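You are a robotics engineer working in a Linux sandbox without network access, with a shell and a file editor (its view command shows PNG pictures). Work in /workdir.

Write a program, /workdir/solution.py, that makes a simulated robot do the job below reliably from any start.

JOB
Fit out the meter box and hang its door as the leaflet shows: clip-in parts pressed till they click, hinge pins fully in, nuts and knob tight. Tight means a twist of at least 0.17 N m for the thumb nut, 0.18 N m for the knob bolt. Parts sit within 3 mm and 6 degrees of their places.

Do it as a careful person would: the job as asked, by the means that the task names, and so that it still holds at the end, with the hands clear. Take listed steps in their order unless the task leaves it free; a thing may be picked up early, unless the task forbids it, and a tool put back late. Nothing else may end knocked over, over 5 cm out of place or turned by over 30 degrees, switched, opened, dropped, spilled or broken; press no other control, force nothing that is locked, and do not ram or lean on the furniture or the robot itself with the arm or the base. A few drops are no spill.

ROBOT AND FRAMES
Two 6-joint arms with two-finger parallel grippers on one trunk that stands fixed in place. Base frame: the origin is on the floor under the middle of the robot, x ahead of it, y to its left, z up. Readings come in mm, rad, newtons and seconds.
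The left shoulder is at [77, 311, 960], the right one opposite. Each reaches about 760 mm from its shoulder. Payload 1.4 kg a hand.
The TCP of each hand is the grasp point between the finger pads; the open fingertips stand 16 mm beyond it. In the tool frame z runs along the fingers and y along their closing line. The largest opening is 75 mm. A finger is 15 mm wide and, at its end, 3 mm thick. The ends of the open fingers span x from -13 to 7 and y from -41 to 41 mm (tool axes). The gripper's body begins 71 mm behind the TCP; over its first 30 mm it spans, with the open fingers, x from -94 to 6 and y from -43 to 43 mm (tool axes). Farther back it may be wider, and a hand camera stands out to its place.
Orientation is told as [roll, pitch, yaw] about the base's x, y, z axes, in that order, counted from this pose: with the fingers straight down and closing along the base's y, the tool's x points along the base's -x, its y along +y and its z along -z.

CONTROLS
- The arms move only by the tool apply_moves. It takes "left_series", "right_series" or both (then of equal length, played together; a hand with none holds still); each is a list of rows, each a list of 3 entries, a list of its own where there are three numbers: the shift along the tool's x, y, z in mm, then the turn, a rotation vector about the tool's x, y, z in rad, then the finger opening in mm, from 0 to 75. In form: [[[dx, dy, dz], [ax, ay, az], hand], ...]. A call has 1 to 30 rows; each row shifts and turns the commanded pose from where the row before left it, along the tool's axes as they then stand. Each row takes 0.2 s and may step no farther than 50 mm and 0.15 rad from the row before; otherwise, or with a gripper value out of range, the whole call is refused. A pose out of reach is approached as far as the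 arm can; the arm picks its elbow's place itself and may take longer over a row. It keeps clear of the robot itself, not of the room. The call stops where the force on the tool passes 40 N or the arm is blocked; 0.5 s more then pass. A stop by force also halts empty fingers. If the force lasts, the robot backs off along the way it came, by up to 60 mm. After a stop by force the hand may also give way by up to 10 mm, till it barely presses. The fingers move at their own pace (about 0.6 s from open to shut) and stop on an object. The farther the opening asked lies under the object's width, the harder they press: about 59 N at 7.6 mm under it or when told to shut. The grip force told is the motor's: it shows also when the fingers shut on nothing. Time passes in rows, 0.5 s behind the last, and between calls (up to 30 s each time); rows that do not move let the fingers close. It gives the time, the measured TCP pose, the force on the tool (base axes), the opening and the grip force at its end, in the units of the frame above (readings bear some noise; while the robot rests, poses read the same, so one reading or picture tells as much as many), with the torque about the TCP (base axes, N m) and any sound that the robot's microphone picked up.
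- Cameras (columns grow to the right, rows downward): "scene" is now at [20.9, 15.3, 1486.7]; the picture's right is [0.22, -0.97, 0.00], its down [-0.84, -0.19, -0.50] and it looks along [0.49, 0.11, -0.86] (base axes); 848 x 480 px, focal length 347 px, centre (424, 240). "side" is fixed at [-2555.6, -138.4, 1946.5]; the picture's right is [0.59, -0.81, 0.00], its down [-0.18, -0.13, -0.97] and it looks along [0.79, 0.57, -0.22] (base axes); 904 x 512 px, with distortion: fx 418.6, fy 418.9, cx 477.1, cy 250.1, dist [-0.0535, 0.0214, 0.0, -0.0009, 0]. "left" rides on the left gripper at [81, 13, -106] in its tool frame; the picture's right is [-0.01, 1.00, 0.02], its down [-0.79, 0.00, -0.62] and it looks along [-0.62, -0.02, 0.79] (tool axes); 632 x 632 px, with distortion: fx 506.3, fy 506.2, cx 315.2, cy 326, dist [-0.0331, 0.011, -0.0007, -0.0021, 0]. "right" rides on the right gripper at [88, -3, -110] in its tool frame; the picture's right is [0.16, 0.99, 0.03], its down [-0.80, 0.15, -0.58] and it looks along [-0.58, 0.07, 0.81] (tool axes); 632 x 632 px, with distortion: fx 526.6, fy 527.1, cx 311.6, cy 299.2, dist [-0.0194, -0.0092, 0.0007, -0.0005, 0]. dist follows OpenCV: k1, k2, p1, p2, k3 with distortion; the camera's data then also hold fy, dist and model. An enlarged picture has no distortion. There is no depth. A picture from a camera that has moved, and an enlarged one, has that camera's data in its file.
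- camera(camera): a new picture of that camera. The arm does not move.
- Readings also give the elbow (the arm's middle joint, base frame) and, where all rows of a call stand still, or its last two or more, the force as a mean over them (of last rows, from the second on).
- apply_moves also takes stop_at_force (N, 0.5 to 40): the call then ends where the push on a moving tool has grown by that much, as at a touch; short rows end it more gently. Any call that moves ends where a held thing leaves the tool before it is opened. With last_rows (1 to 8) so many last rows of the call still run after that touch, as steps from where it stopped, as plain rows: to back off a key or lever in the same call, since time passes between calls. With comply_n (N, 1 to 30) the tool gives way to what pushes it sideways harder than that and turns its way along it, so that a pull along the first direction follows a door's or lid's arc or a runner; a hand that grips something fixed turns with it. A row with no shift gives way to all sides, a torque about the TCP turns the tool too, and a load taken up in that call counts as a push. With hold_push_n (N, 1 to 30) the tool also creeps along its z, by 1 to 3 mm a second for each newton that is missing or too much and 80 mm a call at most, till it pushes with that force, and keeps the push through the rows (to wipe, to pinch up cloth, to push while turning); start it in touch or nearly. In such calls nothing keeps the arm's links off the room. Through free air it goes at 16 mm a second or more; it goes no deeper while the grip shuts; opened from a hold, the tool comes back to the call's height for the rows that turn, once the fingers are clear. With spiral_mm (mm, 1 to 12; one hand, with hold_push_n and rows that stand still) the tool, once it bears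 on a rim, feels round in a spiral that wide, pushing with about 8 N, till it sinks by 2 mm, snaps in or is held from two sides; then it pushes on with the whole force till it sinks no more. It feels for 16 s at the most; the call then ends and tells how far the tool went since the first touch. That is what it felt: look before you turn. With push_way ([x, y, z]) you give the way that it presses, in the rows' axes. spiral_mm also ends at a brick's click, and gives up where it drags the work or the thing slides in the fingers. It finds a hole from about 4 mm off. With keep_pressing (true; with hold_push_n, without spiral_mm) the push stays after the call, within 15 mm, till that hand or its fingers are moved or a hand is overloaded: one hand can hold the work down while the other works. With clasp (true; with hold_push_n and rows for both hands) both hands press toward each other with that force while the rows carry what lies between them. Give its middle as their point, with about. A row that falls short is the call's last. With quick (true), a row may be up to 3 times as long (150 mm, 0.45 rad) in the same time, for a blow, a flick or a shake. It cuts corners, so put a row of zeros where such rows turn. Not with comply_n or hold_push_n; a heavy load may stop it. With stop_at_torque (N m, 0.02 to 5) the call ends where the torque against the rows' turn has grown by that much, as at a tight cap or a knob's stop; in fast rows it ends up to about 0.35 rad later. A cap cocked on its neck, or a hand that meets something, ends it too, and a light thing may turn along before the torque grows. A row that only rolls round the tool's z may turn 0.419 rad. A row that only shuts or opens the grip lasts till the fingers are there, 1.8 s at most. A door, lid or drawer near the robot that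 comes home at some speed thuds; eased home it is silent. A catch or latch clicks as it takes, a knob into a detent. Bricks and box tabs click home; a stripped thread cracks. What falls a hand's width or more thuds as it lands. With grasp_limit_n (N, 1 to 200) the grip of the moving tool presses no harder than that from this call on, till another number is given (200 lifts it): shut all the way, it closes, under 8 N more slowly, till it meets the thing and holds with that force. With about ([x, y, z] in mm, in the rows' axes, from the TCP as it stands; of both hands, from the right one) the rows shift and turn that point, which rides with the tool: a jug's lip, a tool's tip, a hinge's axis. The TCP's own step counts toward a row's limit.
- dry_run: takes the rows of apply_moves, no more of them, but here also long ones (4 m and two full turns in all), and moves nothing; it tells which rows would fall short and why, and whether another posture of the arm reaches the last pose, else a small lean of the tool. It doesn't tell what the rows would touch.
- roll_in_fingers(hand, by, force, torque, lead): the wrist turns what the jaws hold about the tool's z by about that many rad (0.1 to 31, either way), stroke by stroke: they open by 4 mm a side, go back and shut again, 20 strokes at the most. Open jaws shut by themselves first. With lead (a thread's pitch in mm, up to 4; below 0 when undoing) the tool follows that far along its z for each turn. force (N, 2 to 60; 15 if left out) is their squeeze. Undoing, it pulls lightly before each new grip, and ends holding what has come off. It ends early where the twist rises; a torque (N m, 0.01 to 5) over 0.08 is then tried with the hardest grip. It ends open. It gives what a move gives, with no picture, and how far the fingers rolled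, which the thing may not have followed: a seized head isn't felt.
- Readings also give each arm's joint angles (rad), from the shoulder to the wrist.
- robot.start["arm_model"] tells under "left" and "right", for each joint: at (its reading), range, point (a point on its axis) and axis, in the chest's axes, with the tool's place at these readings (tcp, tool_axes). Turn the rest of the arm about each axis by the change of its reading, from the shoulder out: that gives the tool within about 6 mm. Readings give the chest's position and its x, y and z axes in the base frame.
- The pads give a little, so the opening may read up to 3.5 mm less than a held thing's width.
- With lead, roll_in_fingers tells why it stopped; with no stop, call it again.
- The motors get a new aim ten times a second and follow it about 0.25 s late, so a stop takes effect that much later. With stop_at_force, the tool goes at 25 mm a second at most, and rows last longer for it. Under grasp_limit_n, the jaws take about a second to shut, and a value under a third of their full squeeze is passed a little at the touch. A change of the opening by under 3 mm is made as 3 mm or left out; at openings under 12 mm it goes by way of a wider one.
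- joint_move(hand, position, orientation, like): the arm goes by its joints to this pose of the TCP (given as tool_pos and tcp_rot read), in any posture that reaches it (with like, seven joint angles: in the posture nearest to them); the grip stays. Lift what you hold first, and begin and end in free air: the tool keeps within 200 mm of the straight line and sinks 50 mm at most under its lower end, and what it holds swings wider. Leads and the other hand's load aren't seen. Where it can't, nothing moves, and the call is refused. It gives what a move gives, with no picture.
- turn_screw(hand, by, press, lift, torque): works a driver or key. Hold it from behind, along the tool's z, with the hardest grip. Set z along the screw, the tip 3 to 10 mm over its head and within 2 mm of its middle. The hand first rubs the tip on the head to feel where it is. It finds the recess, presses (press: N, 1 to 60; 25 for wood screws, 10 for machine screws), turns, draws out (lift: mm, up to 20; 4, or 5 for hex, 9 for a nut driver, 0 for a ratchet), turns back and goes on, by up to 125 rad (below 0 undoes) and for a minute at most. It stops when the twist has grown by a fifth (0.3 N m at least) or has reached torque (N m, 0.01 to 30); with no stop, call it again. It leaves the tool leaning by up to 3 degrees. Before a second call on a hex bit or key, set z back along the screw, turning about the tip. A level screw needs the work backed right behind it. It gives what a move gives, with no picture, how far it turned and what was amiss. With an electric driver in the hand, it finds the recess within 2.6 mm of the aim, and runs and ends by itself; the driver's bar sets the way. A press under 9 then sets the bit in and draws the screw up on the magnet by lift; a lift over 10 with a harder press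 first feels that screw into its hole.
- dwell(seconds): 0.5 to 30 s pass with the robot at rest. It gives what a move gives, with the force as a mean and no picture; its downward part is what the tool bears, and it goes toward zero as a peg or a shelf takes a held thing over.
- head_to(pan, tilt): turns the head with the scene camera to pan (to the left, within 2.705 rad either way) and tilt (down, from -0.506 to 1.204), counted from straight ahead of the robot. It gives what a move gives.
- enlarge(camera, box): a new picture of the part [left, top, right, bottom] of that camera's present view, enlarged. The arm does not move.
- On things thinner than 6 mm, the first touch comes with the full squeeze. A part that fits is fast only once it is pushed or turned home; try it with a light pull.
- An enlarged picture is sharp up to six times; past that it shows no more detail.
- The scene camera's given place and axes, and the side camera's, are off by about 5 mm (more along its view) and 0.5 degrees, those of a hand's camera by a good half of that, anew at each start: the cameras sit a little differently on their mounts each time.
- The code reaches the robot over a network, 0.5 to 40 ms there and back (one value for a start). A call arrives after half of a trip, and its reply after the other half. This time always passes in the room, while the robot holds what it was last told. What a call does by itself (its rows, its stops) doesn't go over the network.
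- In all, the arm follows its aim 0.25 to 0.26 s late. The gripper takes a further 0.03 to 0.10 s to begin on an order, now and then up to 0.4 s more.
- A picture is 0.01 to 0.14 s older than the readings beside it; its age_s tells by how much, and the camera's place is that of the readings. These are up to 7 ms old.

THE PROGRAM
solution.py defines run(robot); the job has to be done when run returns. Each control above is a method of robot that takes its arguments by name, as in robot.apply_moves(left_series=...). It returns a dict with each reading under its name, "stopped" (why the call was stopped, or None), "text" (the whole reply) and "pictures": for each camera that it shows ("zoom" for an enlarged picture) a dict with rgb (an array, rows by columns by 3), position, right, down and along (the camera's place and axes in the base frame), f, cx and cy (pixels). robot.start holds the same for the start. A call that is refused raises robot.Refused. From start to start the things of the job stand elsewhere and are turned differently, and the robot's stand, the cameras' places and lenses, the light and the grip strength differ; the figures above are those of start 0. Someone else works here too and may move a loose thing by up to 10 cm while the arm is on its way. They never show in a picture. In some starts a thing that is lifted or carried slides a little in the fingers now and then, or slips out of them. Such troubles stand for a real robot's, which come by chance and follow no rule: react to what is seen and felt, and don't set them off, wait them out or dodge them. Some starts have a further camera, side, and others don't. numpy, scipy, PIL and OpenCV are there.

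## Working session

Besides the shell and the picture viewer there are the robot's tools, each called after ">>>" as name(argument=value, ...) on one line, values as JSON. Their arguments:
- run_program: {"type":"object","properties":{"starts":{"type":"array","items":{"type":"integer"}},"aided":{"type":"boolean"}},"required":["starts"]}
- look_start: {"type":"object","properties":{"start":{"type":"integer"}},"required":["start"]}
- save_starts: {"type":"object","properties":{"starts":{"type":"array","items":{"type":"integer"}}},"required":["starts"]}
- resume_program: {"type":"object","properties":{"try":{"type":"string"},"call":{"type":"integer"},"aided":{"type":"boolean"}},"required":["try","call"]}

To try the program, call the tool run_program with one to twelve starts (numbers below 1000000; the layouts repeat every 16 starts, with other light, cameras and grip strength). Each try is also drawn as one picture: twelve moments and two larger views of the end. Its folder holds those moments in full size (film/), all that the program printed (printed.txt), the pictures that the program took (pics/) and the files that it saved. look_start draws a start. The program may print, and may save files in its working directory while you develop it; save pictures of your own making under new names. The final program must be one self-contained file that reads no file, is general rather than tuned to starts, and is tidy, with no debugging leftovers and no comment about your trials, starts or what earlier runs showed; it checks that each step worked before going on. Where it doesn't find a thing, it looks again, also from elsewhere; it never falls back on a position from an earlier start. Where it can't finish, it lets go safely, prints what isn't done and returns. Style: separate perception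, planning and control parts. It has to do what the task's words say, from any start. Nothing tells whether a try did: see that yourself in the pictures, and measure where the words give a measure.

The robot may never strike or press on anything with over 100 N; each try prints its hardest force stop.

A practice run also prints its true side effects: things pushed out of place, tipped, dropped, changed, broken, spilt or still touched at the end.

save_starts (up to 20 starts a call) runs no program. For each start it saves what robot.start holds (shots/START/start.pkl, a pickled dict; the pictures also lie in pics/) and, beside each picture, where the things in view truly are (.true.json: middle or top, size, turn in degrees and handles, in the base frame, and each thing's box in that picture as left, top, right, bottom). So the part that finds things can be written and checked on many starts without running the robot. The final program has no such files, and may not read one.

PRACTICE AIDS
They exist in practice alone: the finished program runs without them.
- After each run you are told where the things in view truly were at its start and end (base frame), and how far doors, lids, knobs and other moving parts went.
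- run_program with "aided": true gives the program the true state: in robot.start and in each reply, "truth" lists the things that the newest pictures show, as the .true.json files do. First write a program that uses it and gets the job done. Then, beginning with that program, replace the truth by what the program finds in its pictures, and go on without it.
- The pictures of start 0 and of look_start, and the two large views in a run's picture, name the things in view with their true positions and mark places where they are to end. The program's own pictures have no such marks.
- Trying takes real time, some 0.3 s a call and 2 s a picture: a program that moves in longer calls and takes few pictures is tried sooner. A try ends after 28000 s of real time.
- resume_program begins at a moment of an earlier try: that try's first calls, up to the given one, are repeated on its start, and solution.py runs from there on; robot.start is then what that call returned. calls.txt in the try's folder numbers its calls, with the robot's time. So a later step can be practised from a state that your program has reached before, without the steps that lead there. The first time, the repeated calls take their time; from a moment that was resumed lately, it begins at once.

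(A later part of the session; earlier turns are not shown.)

```bash
cd /workdir; ls bak | tail -5; ls runs | tail -12; nproc
```

```text
40
40pre
41
42
43
050_start44
050_start45
050_start53
051_start49
051_start52
051_start58
051_start59
051_start61
051_start62
051_start63
051_start64
052_start62
2
```

```bash
cd /workdir && cat src/j_job.py
```

```text
# ======================================================================================
# Control, part 3: fitting the parts, in the leaflet's order.
# ======================================================================================

Step = collections.namedtuple("Step", "kind fastening seat rim inside turn", defaults=[np.eye(3)])
PANEL = np.array([0, 27.5, RAIL_TOP])
STEPS = (  # A part that is off centre is stopped at `rim` over its seat; one that has entered is lower than `inside`.
    *(Step(CABLE_GROMMET, "clip", (*at, -3.2), 5.5, 3.8) for at in CABLE_HOLES),
    Step(EARTH_GROMMET, "clip", (*EARTH_HOLE, -3.2), 5.5, 3.8),
    Step(FUSE_BOARD, "rest", PANEL, 14.2, 11.0),
    *(Step(NUT, "thread", (*at, RAIL_TOP + 4.1), 11.0, 8.2) for at in STUDS),
    *(Step(CARRIER, "clip", PANEL + (*at, BASE_FLOOR), 8.3, 6.8) for at in FUSE_BASES),
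    Step(LINK, "clip", PANEL + (*LINK_FRAME, 4.1), 5.0, 3.3),
    Step(SWITCH, "clip", PANEL + (*SWITCH_FRAME, 4.1), 5.0, 3.3),
    Step(METER, "clip", PANEL + (*METER_FRAME, 4.1), 5.0, 3.3),
    Step(COVER, "clip", PANEL + (*METER_FRAME, 4.1) + (0, -31.45, 7.9), 10.3, 7.0),
    Step(DOOR, "rest", (0, 0, 49.0), 11.0, 8.0),
    *(Step(PIN, "slide", (side * (HINGE_END - 43.5), HINGE_Y, HINGE_Z), 43.5, 39.5, rot(side * Y * math.pi / 2))
      for side in (-1, 1)),
    Step(KNOB, "thread", (*KNOB_HOLE, 48.5), 13.0, 8.0),
    Step(WINDOW, "clip", (*CUT_OUT, 58.5), 4.0, 2.8))
KNOB_TO_RACK = Step(KNOB, "rest", KNOB_IN_RACK[:3, 3], 14.0, 9.0, KNOB_IN_RACK[:3, :3])
PITCH, SNUG, TIGHT, VERY_TIGHT = 1.0, 0.14, 0.24, 0.34


class Fitter(Handler):
    def persist(self, action, *arguments):
        """Carries out an action; after trouble, frees the hands, looks the bench over and tries again."""
        trouble = self.latest_pick = None
        for _ in range(12):
            try:
                if trouble:
                    self.recover()
                return action(*arguments)
            except Exception as error:
                trouble = error
        raise Trouble(str(trouble))

    def recover(self):
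        if self.latest_pick:
            (part, grasp), self.latest_pick = self.latest_pick, None
            part.failed_grasps.append(grasp)
        for arm in self.arms.values():
            self.get_clear(arm)
        self.look_round()

    def look_round(self):
        self.park()
        self.world.track_jig(6.0)
        self.world.survey()
        self.search()

    def draw_near(self):
        """Makes the parts safe on the board and draws it to where the arms reach well into the box."""
        world, tended = self.world, []
        while part := next((part for part in self.strays() if tended.count(part) < 2), None):
            tended.append(part)
            with contextlib.suppress(Trouble):
                self.persist(self.secure, part)
            if not self.strays():
                self.persist(self.look_round)
        offset = np.clip(world.home.pose[0, 3] - WORKING_DISTANCE, 0, LONGEST_PULL)
        with contextlib.suppress(Trouble):
            self.persist(lambda: self.slide_jig(offset, 25, may_pull=True))
        self.persist(self.look_round)

    def secure(self, part):
        if part not in self.strays():
            return
        if part.kind is KNOB:
            self.bed_down(*self.fetch(part, KNOB_TO_RACK), KNOB_TO_RACK)
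        else:
            self.put_on_board(part)

    def carry_out(self, step):
        part = next((part for part in self.world.parts if part.fitted is step), None) or self.fit(step)
        if step.fastening == "thread":
            self.tighten(part, step)

    def clear_up(self):
        """Frees the hands and slides the board back to where it stood, taking new aim half way."""
        self.persist(self.recover)
        self.persist(self.slide_jig, gap(self.world.box.pose, self.world.home.pose)[0] / 2, 40)
        self.persist(self.slide_jig, 8, 12)

    def fetch(self, part, step):
        box = self.world.box
        seat = pose(np.multiply(step.seat, box.scale), step.turn)
        return self.bring(part, [seat], (step.rim * box.scale + 18) * box.pose[:3, :3] @ step.turn[:, 2])

    def fit(self, step):
        """Brings a part to its seat and presses it in, or sets it on its thread. Gives the part."""
        parts = [part for part in self.world.parts if part.kind is step.kind and part.body and not part.fitted]
        if not parts:
            raise Trouble(f"no {step.kind.name} is to be seen")
        seat = self.world.box.place(pose(step.seat, step.turn))
        part = min(parts, key=lambda part: gap(part.body.pose, seat)[0])
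        try:
            arm, place = self.fetch(part, step)
        except Stuck:
            if step.fastening != "thread" or gap(part.body.pose, seat)[0] > step.rim:
                raise
            part.fitted, part.body = step, part.body.at(lifted(seat, step.inside / 2))
            return part
        try:
            {"clip": self.clip_in, "thread": self.start_thread}.get(step.fastening, self.bed_down)(arm, place, step)
        except Trouble:
            if step.fastening == "clip" and arm.clicked:
                part.fitted, part.body = step, Body(part.kind.shape, place, self.world.box.scale)
            elif step.fastening == "slide" and arm.part:
                arm.glide(lifted(place @ inverse(arm.load.pose), step.rim + 8, place[:3, 2]))
            raise
        part.fitted = step
        return part

    def misfit(self, arm, place):
        """Looks how far the load still stands out of its seat, at its worst corner, and its shift across it."""
        self.check(arm, place)
        held, seated = arm.held, arm.load.at(place)
        height = float(((held.corners - seated.corners) @ place[:3, 2]).max())
        return height, (held.middle - seated.middle) @ place[:3, :3] * [1, 1, 0]

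    def offers(self, arm, place, step):
        """Offers the load to its seat with a light push, again and again. Yields if it is in, and how far aside."""
        axis, rim = place[:3, 2], step.rim * self.world.box.scale
        mouth = lifted(place, rim, axis)
        tool = mouth @ inverse(arm.load.pose)
        if self.space().blindness(arm.hand, lifted([tool], 10), mouth[:3, 3] + 10 * Z)[0] > 0.5:
            self.hover(arm, lifted(mouth, 18, axis), 27)
        self.hover(arm, mouth, 18, axis)
        sight, tries = unit(apply(inverse(mouth) @ arm.tool, arm.chain.camera)), []
        blur, capture = (3 * unit(sight * [1, 1, 0]), 2.0) if step.fastening == "slide" else (2 * sight, 1.2)
        for attempt in range(14):
            aim = next_aim(tries, blur, capture)
            arm.glide(mouth @ pose(aim + 7 * Z) @ inverse(arm.load.pose))
            self.check(arm, place)
            tool = mouth @ pose(aim) @ inverse(arm.load.pose)
            if step.fastening == "slide":
                arm.home_in(lifted(tool, 1.0, axis), 1.6, 0.6 * axis)
            path, push = arm.line(tool, speed=12), -(3 + 0.3 * attempt) * axis
            arm.follow(path + arm.line(lifted(tool, -min(rim / 2, 6), axis), push, place[:3, 3], start=path[-1]))
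            height, aside = self.misfit(arm, place)
            tries.append((aim, aside))
            yield height < step.inside * self.world.box.scale and norm(aside) < 5.5, norm(aside)
        raise Trouble(f"the {step.kind.name} does not enter its seat")

    def press(self, arm, tool, axis, point, forces):
        """Presses harder and harder, till something is heard to snap in, and eases off to a light push."""
        for force in forces:
            if not arm.clicked:
                arm.glide(tool, -force * axis, point)
        arm.glide(tool, -6 * axis, point)

    def clip_in(self, arm, place, step):
        """Presses the load till it clicks: first as it is held, then with the fingertips on its top."""
        part, axis, opening = arm.part, place[:3, 2], arm.width - 10 if arm.width > 27 else 0
        for attempt, (entered, aside) in enumerate(self.offers(arm, place, step)):
            tool = place @ inverse(arm.load.pose)
            if entered or aside < 1.0 + 0.3 * attempt or arm.clicked:
                self.press(arm, tool, axis, place[:3, 3], (10, 16, 22))
                height, aside = (0, 0) if arm.clicked else self.misfit(arm, place)
                if height < step.inside and norm(aside) < 3:
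                    break
        self.release(arm, place)
        if not arm.clicked:
            tool, point = pressing_pose(part.body, tool, opening)
            arm.set_fingers(opening)
            arm.home_in(lifted(tool, 4, axis), 2.0, axis)
            arm.glide(lifted(tool, 1, axis), -3 * axis, point)
            self.press(arm, tool, axis, point, (12, 18, 24, 28, 32, 35))
            arm.glide(lifted(tool, 14, axis))
        if not arm.clicked:
            raise Trouble(f"the {part.kind.name} does not click")

    def start_thread(self, arm, place, step):
        if any(entered for entered, _ in self.offers(arm, place, step)):
            self.release(arm, lifted(place, (arm.held.pose - place)[2, 3]))

    def bed_down(self, arm, place, step):
        """Pushes a part that only rests or slides in its seat all the way in, lets go of it and looks at it."""
        part, axis = arm.part, place[:3, 2]
        for entered, _ in self.offers(arm, place, step):
            for force in (6, 9, 12) if entered else ():
                arm.glide(place @ inverse(arm.load.pose), -(arm.weight + force) * axis, place[:3, 3], speed=20)
                height, aside = self.misfit(arm, place)
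                home = height < (2.5 if part.kind.large else force / 6)
                if norm(aside) > 5.5 or home and step.fastening == "slide" and self.play(arm, place) > 5:
                    break
                if home:
                    arm.glide(place @ inverse(arm.load.pose), -arm.weight * Z - axis, place[:3, 3])
                    self.release(arm, place)
                    return self.inspect(arm, part, place, 2.0)

    def play(self, arm, place):
        """Feels how far a pin can be moved across its bore: one that has slid along the hinge's outside is free."""
        axis, tool = place[:3, 2], arm.tool
        way, ends = unit(cross(axis, tool[:3, 1])), []
        for shift in (8, -8):
            arm.glide(shifted(tool, shift * way + 3 * axis))
            ends.append(apply(arm.tool, PAD_MIDDLE) @ way)
        path = arm.line(tool)
        arm.follow(path + arm.line(tool, -6 * axis, place[:3, 3], start=path[-1]))
        return ends[0] - ends[1]

    def inspect(self, arm, part, place, tolerance):
        """Looks whether a part is in its seat and stands out by no more than a tolerance."""
        view, axis = self.world.hand_view(arm), place[:3, 2]
        if self.world.sight(arm, view, place[:3, 3]) and self.world.sight_depth(view, part, axis) is False:
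            part.fitted = None
            raise Trouble(f"the {part.kind.name} is not seen in its seat")
        if (part.body.pose - place)[:3, 3] @ axis > tolerance:
            raise Trouble(f"the {part.kind.name} stands out of its seat")

    def tighten(self, part, step):
        """Screws a nut or bolt down, stroke by stroke, till it is tight."""
        world, place = self.world, self.world.box.place(pose(step.seat))
        axis, plan = place[:3, 3], turning_stroke(part.kind, world.box.scale, place, self.space(part))
        if not plan:
            raise Trouble(f"no hand can turn the {part.kind.name}")
        arm, stroke, width = self.call_up(plan[0]), plan[1], plan[2]
        arm.opening, twists = width + STROKE_PLAY, [0.0]
        self.travel(arm, lifted(stroke[0], part.body.pose[2, 3] - axis[2] + 22))
        part.fitted = None
        self.inspect(arm, part, place, step.inside)
        part.fitted, height, index = step, part.body.pose[2, 3] - axis[2], 0
        while twists[-1] < VERY_TIGHT and sum(twist > TIGHT for twist in twists[-6:]) < 3:
            tools = lifted(stroke, max(height, 0))
            if height < -4 * PITCH:
                part.fitted = None
                raise Trouble(f"the {part.kind.name} does not come tight")
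            if index == len(stroke) - 1:
                arm.set_fingers(width + STROKE_PLAY)
                arm.follow(arm.arc(tools[-1], axis, index * STROKE_STEP))
                arm.get_in_step()
                index = 0
                world.sight(arm, world.hand_view(arm), axis)
            elif twists[-1] > TIGHT:
                arm.set_fingers(width + STROKE_PLAY)
            if arm.opening:
                arm.home_in(tools[index], 1.8)
                arm.set_fingers(0)
                if not -4.5 < arm.width - width < 3:
                    raise Trouble(f"the fingers missed the {part.kind.name}")
            steps = min(2 if max(twists[-3:]) > SNUG else 6 if height < 1.5 * PITCH else 12, len(stroke) - 1 - index)
            arm.follow(arm.arc(tools[index], axis, -steps * STROKE_STEP, -1.5 * Z))
            index, height = index + steps, height - PITCH * steps * STROKE_STEP / (2 * math.pi)
            part.body = part.body.at(lifted(place, max(height, 0)))
            twists.append(arm.twist)
        arm.set_fingers(width + STROKE_PLAY)
        arm.glide(lifted(tools[index], 15))
        arm.rise(12)
        self.inspect(arm, part, place, 2.0)
        part.body = part.body.at(place)


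def run(robot):
    fitter, left_to_do = Fitter(robot), list(STEPS)
    try:
        fitter.get_bearings()
        fitter.persist(fitter.search)
        fitter.draw_near()
        while left_to_do:
            fitter.persist(fitter.carry_out, left_to_do[0])
            del left_to_do[0]
        print("All parts are fitted.")
    except Exception as trouble:
        print(f"Stopped because {trouble}. Not done: {', '.join(step.kind.name for step in left_to_do)}.")
    try:
        if fitter.world.home:
            fitter.clear_up()
    except Trouble as trouble:
        print(f"The board is not back in its place: {trouble}.")
```

```bash
cd /workdir && cat src/i_handling.py
```

```text
# ======================================================================================
# Control, part 2: picking parts up, carrying them and setting them down.
# ======================================================================================

class Handler:
    """Moves parts about with one hand at a time, while the other one is parked."""

    def __init__(self, robot):
        self.robot, self.world = robot, World(robot)
        self.calibration = self.world.calibration
        self.arms = {hand: Arm(robot, hand, self.calibration) for hand in HANDS}
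        self.latest_pick, self.random = None, np.random.default_rng(0)

    def get_bearings(self):
        """Finds the box, learns from views of it how each arm's readings err, and finds the parts."""
        world = self.world
        for hand, arm in self.arms.items():
            arm.command = PARKED[hand]
            arm.get_in_step()
        world.find_box()
        for hand, arm in self.arms.items():
            arm.opening, seen = 30.0, 0
            tools = viewing_poses(self.calibration.mount(hand), world.box, world.box.world((0, 0, 20)), 335)
            for joints in unlike_postures(arm.chain, tools, 14):
                if seen < 7:
                    arm.fly([arm.joints, joints])
                    view = world.hand_view(arm)
                    if seen < 3:
                        world.sight_fingers(arm, view)
                    if world.sight(arm, view, world.box.middle, 0.38):
                        world.note_grey(view, hand)
                        seen += 1
            arm.fly([arm.joints, arm.chain.solve(PARKED[hand])[0]])
            if seen < 4:
                raise Trouble(f"the {hand} camera does not show the box")
        world.take_stock()

    def space(self, *without):
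        return Space(self.world.relief(*without), self.world.home, {hand: arm.chain for hand, arm in self.arms.items()})

    def travel(self, arm, tool):
        """Goes through the air to a pose, clear of what stands on the bench."""
        arm.get_in_step(only_if_lost=bool(arm.part))
        goal = arm.chain.reach_for(tool)
        corners = self.space().route(arm.hand, arm.target, goal, max(arm.opening, arm.width), arm.load)
        if not corners:
            raise Trouble("there is no free way")
        arm.fly(corners)

    def park(self, *arms):
        for arm in arms or self.arms.values():
            if gap(arm.tool, PARKED[arm.hand])[0] > 60:
                self.travel(arm, PARKED[arm.hand])

    def call_up(self, hand):
        """Parks the other arm, and uses the free view that this gives to see whether the box has moved."""
        other = self.arms[HANDS[hand == "left"]]
        if gap(other.tool, PARKED[other.hand])[0] > 60:
            self.park()
            self.world.track_jig()
        return self.arms[hand]

    def pick(self, part, grasp, away):
        """Looks at a part from close by, takes it and shifts it away. Gives the arm, or None if the grasp won't do."""
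        world, arm, self.latest_pick = self.world, self.call_up(grasp.hand), (part, grasp)
        tool = part.body.pose @ grasp.tool
        arm.opening, up = self.space(part).roomy_opening(arm.hand, tool, grasp.width)[0], way_out(tool)
        rise = max(part.body.corners[:, 2].max() + 12 - apply(tool, (0, 0, FINGERTIP))[2], 22)
        self.travel(arm, lifted(tool, rise, up))
        if not self.look_at(arm, part):
            return None
        tool = part.body.pose @ grasp.tool
        opening, room = self.space(part).roomy_opening(arm.hand, tool, grasp.width)
        if room < -1:
            part.failed_grasps.append(grasp)
            return None
        if abs(opening - arm.opening) > 2.5:
            arm.set_fingers(opening)
        if gap(arm.tool, lifted(tool, rise, up))[0] > 2.5:
            arm.glide(lifted(tool, rise - 4, up))
        self.straddle(arm, part, grasp)
        arm.set_fingers(0)
        if not -4.5 < arm.width - grasp.width < 3:
            raise Trouble(f"the fingers shut to {arm.width} mm on the {grasp.width:.1f} mm of the {part.kind.name}")
        arm.take(part, centred(inverse(arm.tool) @ part.body.pose, inverse(grasp.tool)))
        tool = arm.tool
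        arm.glide(shifted(tool, away))
        if (arm.tool - tool)[:3, 3] @ unit(away) < 0.3 * norm(away):
            arm.glide(tool)
            self.release(arm, tool @ arm.load.pose)
            raise Stuck(f"the {part.kind.name} does not come away")
        if not world.sight_load(arm, world.hand_view(arm), 2.0):
            raise Trouble(f"the {part.kind.name} sits badly in the fingers")
        return arm

    def straddle(self, arm, part, grasp):
        """Brings the open fingers round a part, and looks whether they are."""
        for tolerance in (2.3, 2.8, 3.5):
            tool = part.body.pose @ grasp.tool
            arm.home_in(tool, 1.6, way_out(tool))
            view = self.world.hand_view(arm)
            self.world.sight(arm, view, part.body.middle)
            self.world.sight_part(arm, view, part)
            if gap(arm.tool, part.body.pose @ grasp.tool)[0] < tolerance:
                return
        raise Trouble(f"the fingers don't get round the {part.kind.name}")

    def hover(self, arm, place, height, axis=Z):
        """Carries the load to over a place, and looks how hand and load stand."""
        self.travel(arm, lifted(place @ inverse(arm.load.pose), height, axis))
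        self.check(arm, place, 1.0)

    def check(self, arm, place, doubt=0.3):
        view = self.world.hand_view(arm)
        self.world.sight(arm, view, place[:3, 3])
        if not self.world.sight_load(arm, view, doubt):
            raise Trouble(f"the {arm.part.kind.name} has slipped in the fingers")

    def release(self, arm, place):
        """Lets go of the load at a place and draws back."""
        tool, held = arm.tool, arm.load.at(place)
        arm.set_fingers(self.space().roomy_opening(arm.hand, tool, arm.width + 2)[0])
        arm.drop().settle(held)
        arm.glide(lifted(tool, 15, way_out(tool)))
        arm.rise(max(held.corners[:, 2].max() + 14 - apply(arm.tool, (0, 0, FINGERTIP))[2], 8))

    def lower(self, arm, place):
        tool = place @ inverse(arm.load.pose)
        path = arm.line(tool, speed=20)
        arm.follow(path + arm.line(tool, -(arm.weight + 0.8) * Z, place[:3, 3], start=path[-1]))
        self.release(arm, shifted(place, (arm.held.pose - place)[:3, 3] * [1, 1, 0]))

    def put(self, arm, place):
        part = arm.part
        self.hover(arm, place, HOVER)
        self.lower(arm, place)
        self.look_at(arm, part)

    def look_at(self, arm, part):
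        """Corrects the places of a lying part and of its neighbours. Tells whether it lay where it was expected."""
        world, view = self.world, self.world.hand_view(arm)
        world.sight(arm, view, part.body.middle)
        spot, as_expected = part.body.middle, world.sight_part(arm, view, part)
        if as_expected:
            part.settle(part.body)
            as_expected = world.sight_attitude(arm, view, part)
        else:
            part.lose()
            world.find_missing(world.finder(view, arm.hand))
        if not part.body:
            part.elusive, part.blanks = True, part.blanks + [spot] * part.elusive
            raise Trouble(f"the {part.kind.name} is no longer where it was")
        for other in world.parts:
            if other is not part and other.body and not other.fitted and other.body.distance(part.body.middle) < 45:
                world.sight_part(arm, view, other)
        return as_expected

    def search(self):
        """Looks with the hands for the parts that the head doesn't make out: where they may be, then all over."""
        world = self.world
        for part in world.parts:
            bodies = [body for body in (part.trace, part.hunch and part.hunch.body) if body]
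            for spots in ([body.middle for body in bodies], world.box.world(HIDING_PLACES)):
                for hand, spot in itertools.product(HANDS, spots):
                    if not part.body:
                        with contextlib.suppress(Trouble):
                            self.peer(hand, part, spot)

    def peer(self, hand, part, spot):
        """Looks at a spot from two sides, unless the part turns up sooner."""
        world, space = self.world, self.space()
        spot = np.append(spot[:2], max(space.relief.height(spot, -6), space.relief.bench) + 8)
        far = any(other.kind.large and not other.body for other in world.parts)
        tools = viewing_poses(self.calibration.mount(hand), world.box, spot, 340 if far else 230)
        good = (space.blindness(hand, tools, spot) < 0.1) & (np.abs(tools[:, 1, 3] - ARM_BASE[hand][1]) < 460)
        for joints in unlike_postures(space.chains[hand], tools[good], 2):
            if not part.body:
                arm = self.call_up(hand)
                arm.opening = 60.0
                self.travel(arm, arm.chain.forward(joints))
                view = world.hand_view(arm)
                world.sight(arm, view, spot)
                world.find_missing(world.finder(view, hand))

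    def stops(self, part, near, stands=None):
        """The places where a part may be set down."""
        box, relief = self.world.box, self.space(part).relief
        if part.kind.large:
            return wide_resting_places(part.kind, box, self.world.home, relief)
        return resting_places(part.kind, box, relief, near, stands)

    def get_clear(self, arm):
        """After trouble: eases off, sets down what the hand still holds and parks it."""
        arm.get_in_step(only_if_lost=True)
        if gap(arm.tool, PARKED[arm.hand])[0] < 60 and not arm.part:
            return
        if arm.torques.any():
            arm.fly([arm.target, arm.joints])
        if arm.part and (arm.width < 0.5 * arm.grip or arm.part.fitted):
            arm.drop()
        if not arm.part and arm.width > 3:
            arm.set_fingers(max(arm.opening, arm.width + 8))
        arm.rise(35)
        if arm.part:
            self.set_aside(arm)
        self.park(arm)

    def set_aside(self, arm):
        """Sets the load down within easy reach, not at the same place each time; if need be, tilted."""
        for stands in (None, [arm.held.pose[:3, :3]], [TOOL_DOWN @ arm.load.pose[:3, :3]]):
            places = np.reshape(self.stops(arm.part, arm.held.middle, stands), (-1, 1, 4, 4))
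            places = (places @ arm.part.kind.alike).reshape(-1, 4, 4)
            tools = places @ inverse(arm.load.pose)
            costs = self.space().pose_costs(arm.hand, arm.joints, tools, arm.width + 8)
            if costs.min() < 2500:
                break
        best = np.argmin(costs + self.random.uniform(0, 300, len(costs)))
        self.travel(arm, lifted(tools[best], HOVER))
        self.lower(arm, places[best])

    def bring(self, part, goals, approach=HOVER * Z):
        """Takes a part in a grasp that suits one of some places, setting it down on the way if need be.

        The places are in the box's frame. Gives the arm and the place that it suits, in the room.
        """
        for _ in range(7):
            box = self.world.box
            planner = Planner(part.kind, box.scale, self.space(part), part.failed_grasps)
            choices = (self.stops(part, part.body.middle, stands) for stands in (part.kind.stands, part.kind.rests))
            transfers = (planner.first_transfer(part.body.pose, box.pose @ goals, stops, approach) for stops in choices)
            if not (transfer := next(filter(None, transfers), None)):
                break
            way = (transfer.place - part.body.pose)[:3, 3]
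            seated = transfer.final and norm(way) < norm(approach) and norm(cross(way, unit(approach))) < 4
            arm = self.pick(part, transfer.grasp, approach if seated else HOVER * Z)
            place = self.world.box.pose @ inverse(box.pose) @ transfer.place
            if arm and transfer.final:
                return arm, place
            if arm:
                self.put(arm, place)
        part.balks += 1
        if part.balks % 2 == 0 and not part.kind.large:
            self.nudge(part)
        part.lose()
        self.search()
        raise Trouble(f"no grasp takes the {part.kind.name} to its place")

    def nudge(self, part):
        """Draws a part a little way toward more room, with the shut fingertips on its top."""
        hand, tool, shift = dragging_stroke(part.body, self.space(part), self.random)
        arm = self.call_up(hand)
        arm.opening = 0.0
        self.travel(arm, lifted(tool, 15))
        self.world.sight(arm, self.world.hand_view(arm), part.body.middle)
        arm.home_in(lifted(tool, 4), 2.0)
        arm.glide(tool, -3 * Z)
        arm.glide(shifted(tool, shift), 1.5 * unit(shift) - 3 * Z, speed=15)
        part.settle(part.body.at(shifted(part.body.pose, shift)))
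        arm.rise(25)

    def strays(self):
        """The small parts that would not ride safely on the board: off it, on its edge, or apt to roll or fall."""
        box, parts = self.world.box, self.world.parts

        def astray(part):
            (x, y, _), height = box.local(part.body.middle), box.local(part.body.corners)[:, 2].min() - BOARD_TOP
            unsteady = part.kind is KNOB or part.kind.round and abs(part.body.pose[2, 2]) < 0.9
            return height < -4 or y < BOARD_Y[0] + 5 or abs(x) > BOARD_X[1] - 5 or unsteady and height < 10

        return [part for part in parts if part.body and not (part.kind.large or part.fitted) and astray(part)]

    def put_on_board(self, part):
        places = resting_places(part.kind, self.world.box, self.space(part).relief, part.body.middle)
        upright = [place for place in places if place[2, 2] > 0.9]
        self.put(*self.bring(part, inverse(self.world.box.pose) @ (upright or places)))

    def slide_jig(self, offset, tolerance, may_pull=False):
        """Slides the box on its board, with both hands on its front wall, to some way before its first place."""
        home, spots = self.world.home, np.array([(x, -101, 0) for x in WALL_GRIPS])
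        goal = home.at(home.pose @ pose(-offset * Y))
        for leeway in (0, 0, 3, 8, 18):
            box = self.world.box
            aside, ahead, _ = (goal.middle - box.middle) @ goal.pose[:3, :3]
            if (abs(ahead) if may_pull else ahead) < tolerance + leeway:
                return
            way = goal.pose[:3, :3] @ unit([np.clip(aside / abs(ahead), -0.25, 0.25), np.sign(ahead), 0])
            self.shove(way, (goal.world(spots) - box.world(spots)) @ way, ahead < 0)
        raise Trouble("the board does not slide")

    def shove(self, way, lengths, pulling):
        """Pushes or pulls the places of the front wall that the hands take, each by its length, or till one slips."""
        box, contact, arms, firsts, lasts = self.world.box, WALL_CONTACT[pulling], list(self.arms.values()), [], []
        self.park()
        for arm, x, length in zip(arms, WALL_GRIPS, lengths):
            firsts.append(wall_pose(arm.chain, box, x, pulling))
            lasts.append(wall_pose(arm.chain, box.at(shifted(box.pose, length * way)), x, pulling))
            arm.opening, before = 0.0, shifted(firsts[-1], -7 * way)
            self.travel(arm, before @ pose(-45 * Z) if pulling else lifted(before, 35))
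            self.world.sight(arm, self.world.hand_view(arm), before[:3, 3])
            arm.glide(before)
        gone, forces, steers, astray = 0.0, np.full(2, 3.0), np.zeros((2, 3)), np.zeros((2, 3))
        overrun = min(20, lengths.mean() / 2) if pulling else 4
        try:
            while gone < lengths.mean() - overrun and forces.max() < 26 and astray[:, 2].max() < 22:
                share = min((gone + 8) / lengths.mean(), 1)
                tools = [blend(first, last, share) for first, last in zip(firsts, lasts)]
                drive({arm: arm.line(tool, force * way + steer, apply(tool, contact), speed=15)
                       for arm, tool, force, steer in zip(arms, tools, forces, steers)})
                moved = np.array([apply(arm.tool, contact) - apply(first, contact) for arm, first in zip(arms, firsts)])
                reached, astray = moved @ way - 0.1 * forces, moved - np.outer(moved @ way, way)
                forces = np.maximum(forces + np.clip(0.2 * (share * lengths - reached), -1.5, 1.5), 2)
                steers = np.clip(steers - (0.08, 0.08, 0.15) * astray, (-3, -3, -8), (3, 3, 0))
                gone = max(reached.mean(), 0)
        finally:
            drive({arm: arm.line(shifted(arm.tool, -10 * way)) for arm in arms})
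            self.world.move_jig(pose(gone * way))
            for arm in arms:
                arm.fly([arm.target, arm.chain.reach_for(lifted(arm.tool @ pose(-12 * Z), 42))])
            self.park()
            self.world.track_jig(20.0)


def centred(found, planned):
    """Where a part comes to sit in the tool's frame, once the closing fingers have squared and centred it."""
    middle = apply(found @ inverse(planned), PAD_MIDDLE)
    square = turned(found, rotvec(swing(found[:3, :3] @ planned[1, :3], Y)), middle)
    return shifted(square, -middle[1] * Y)
```

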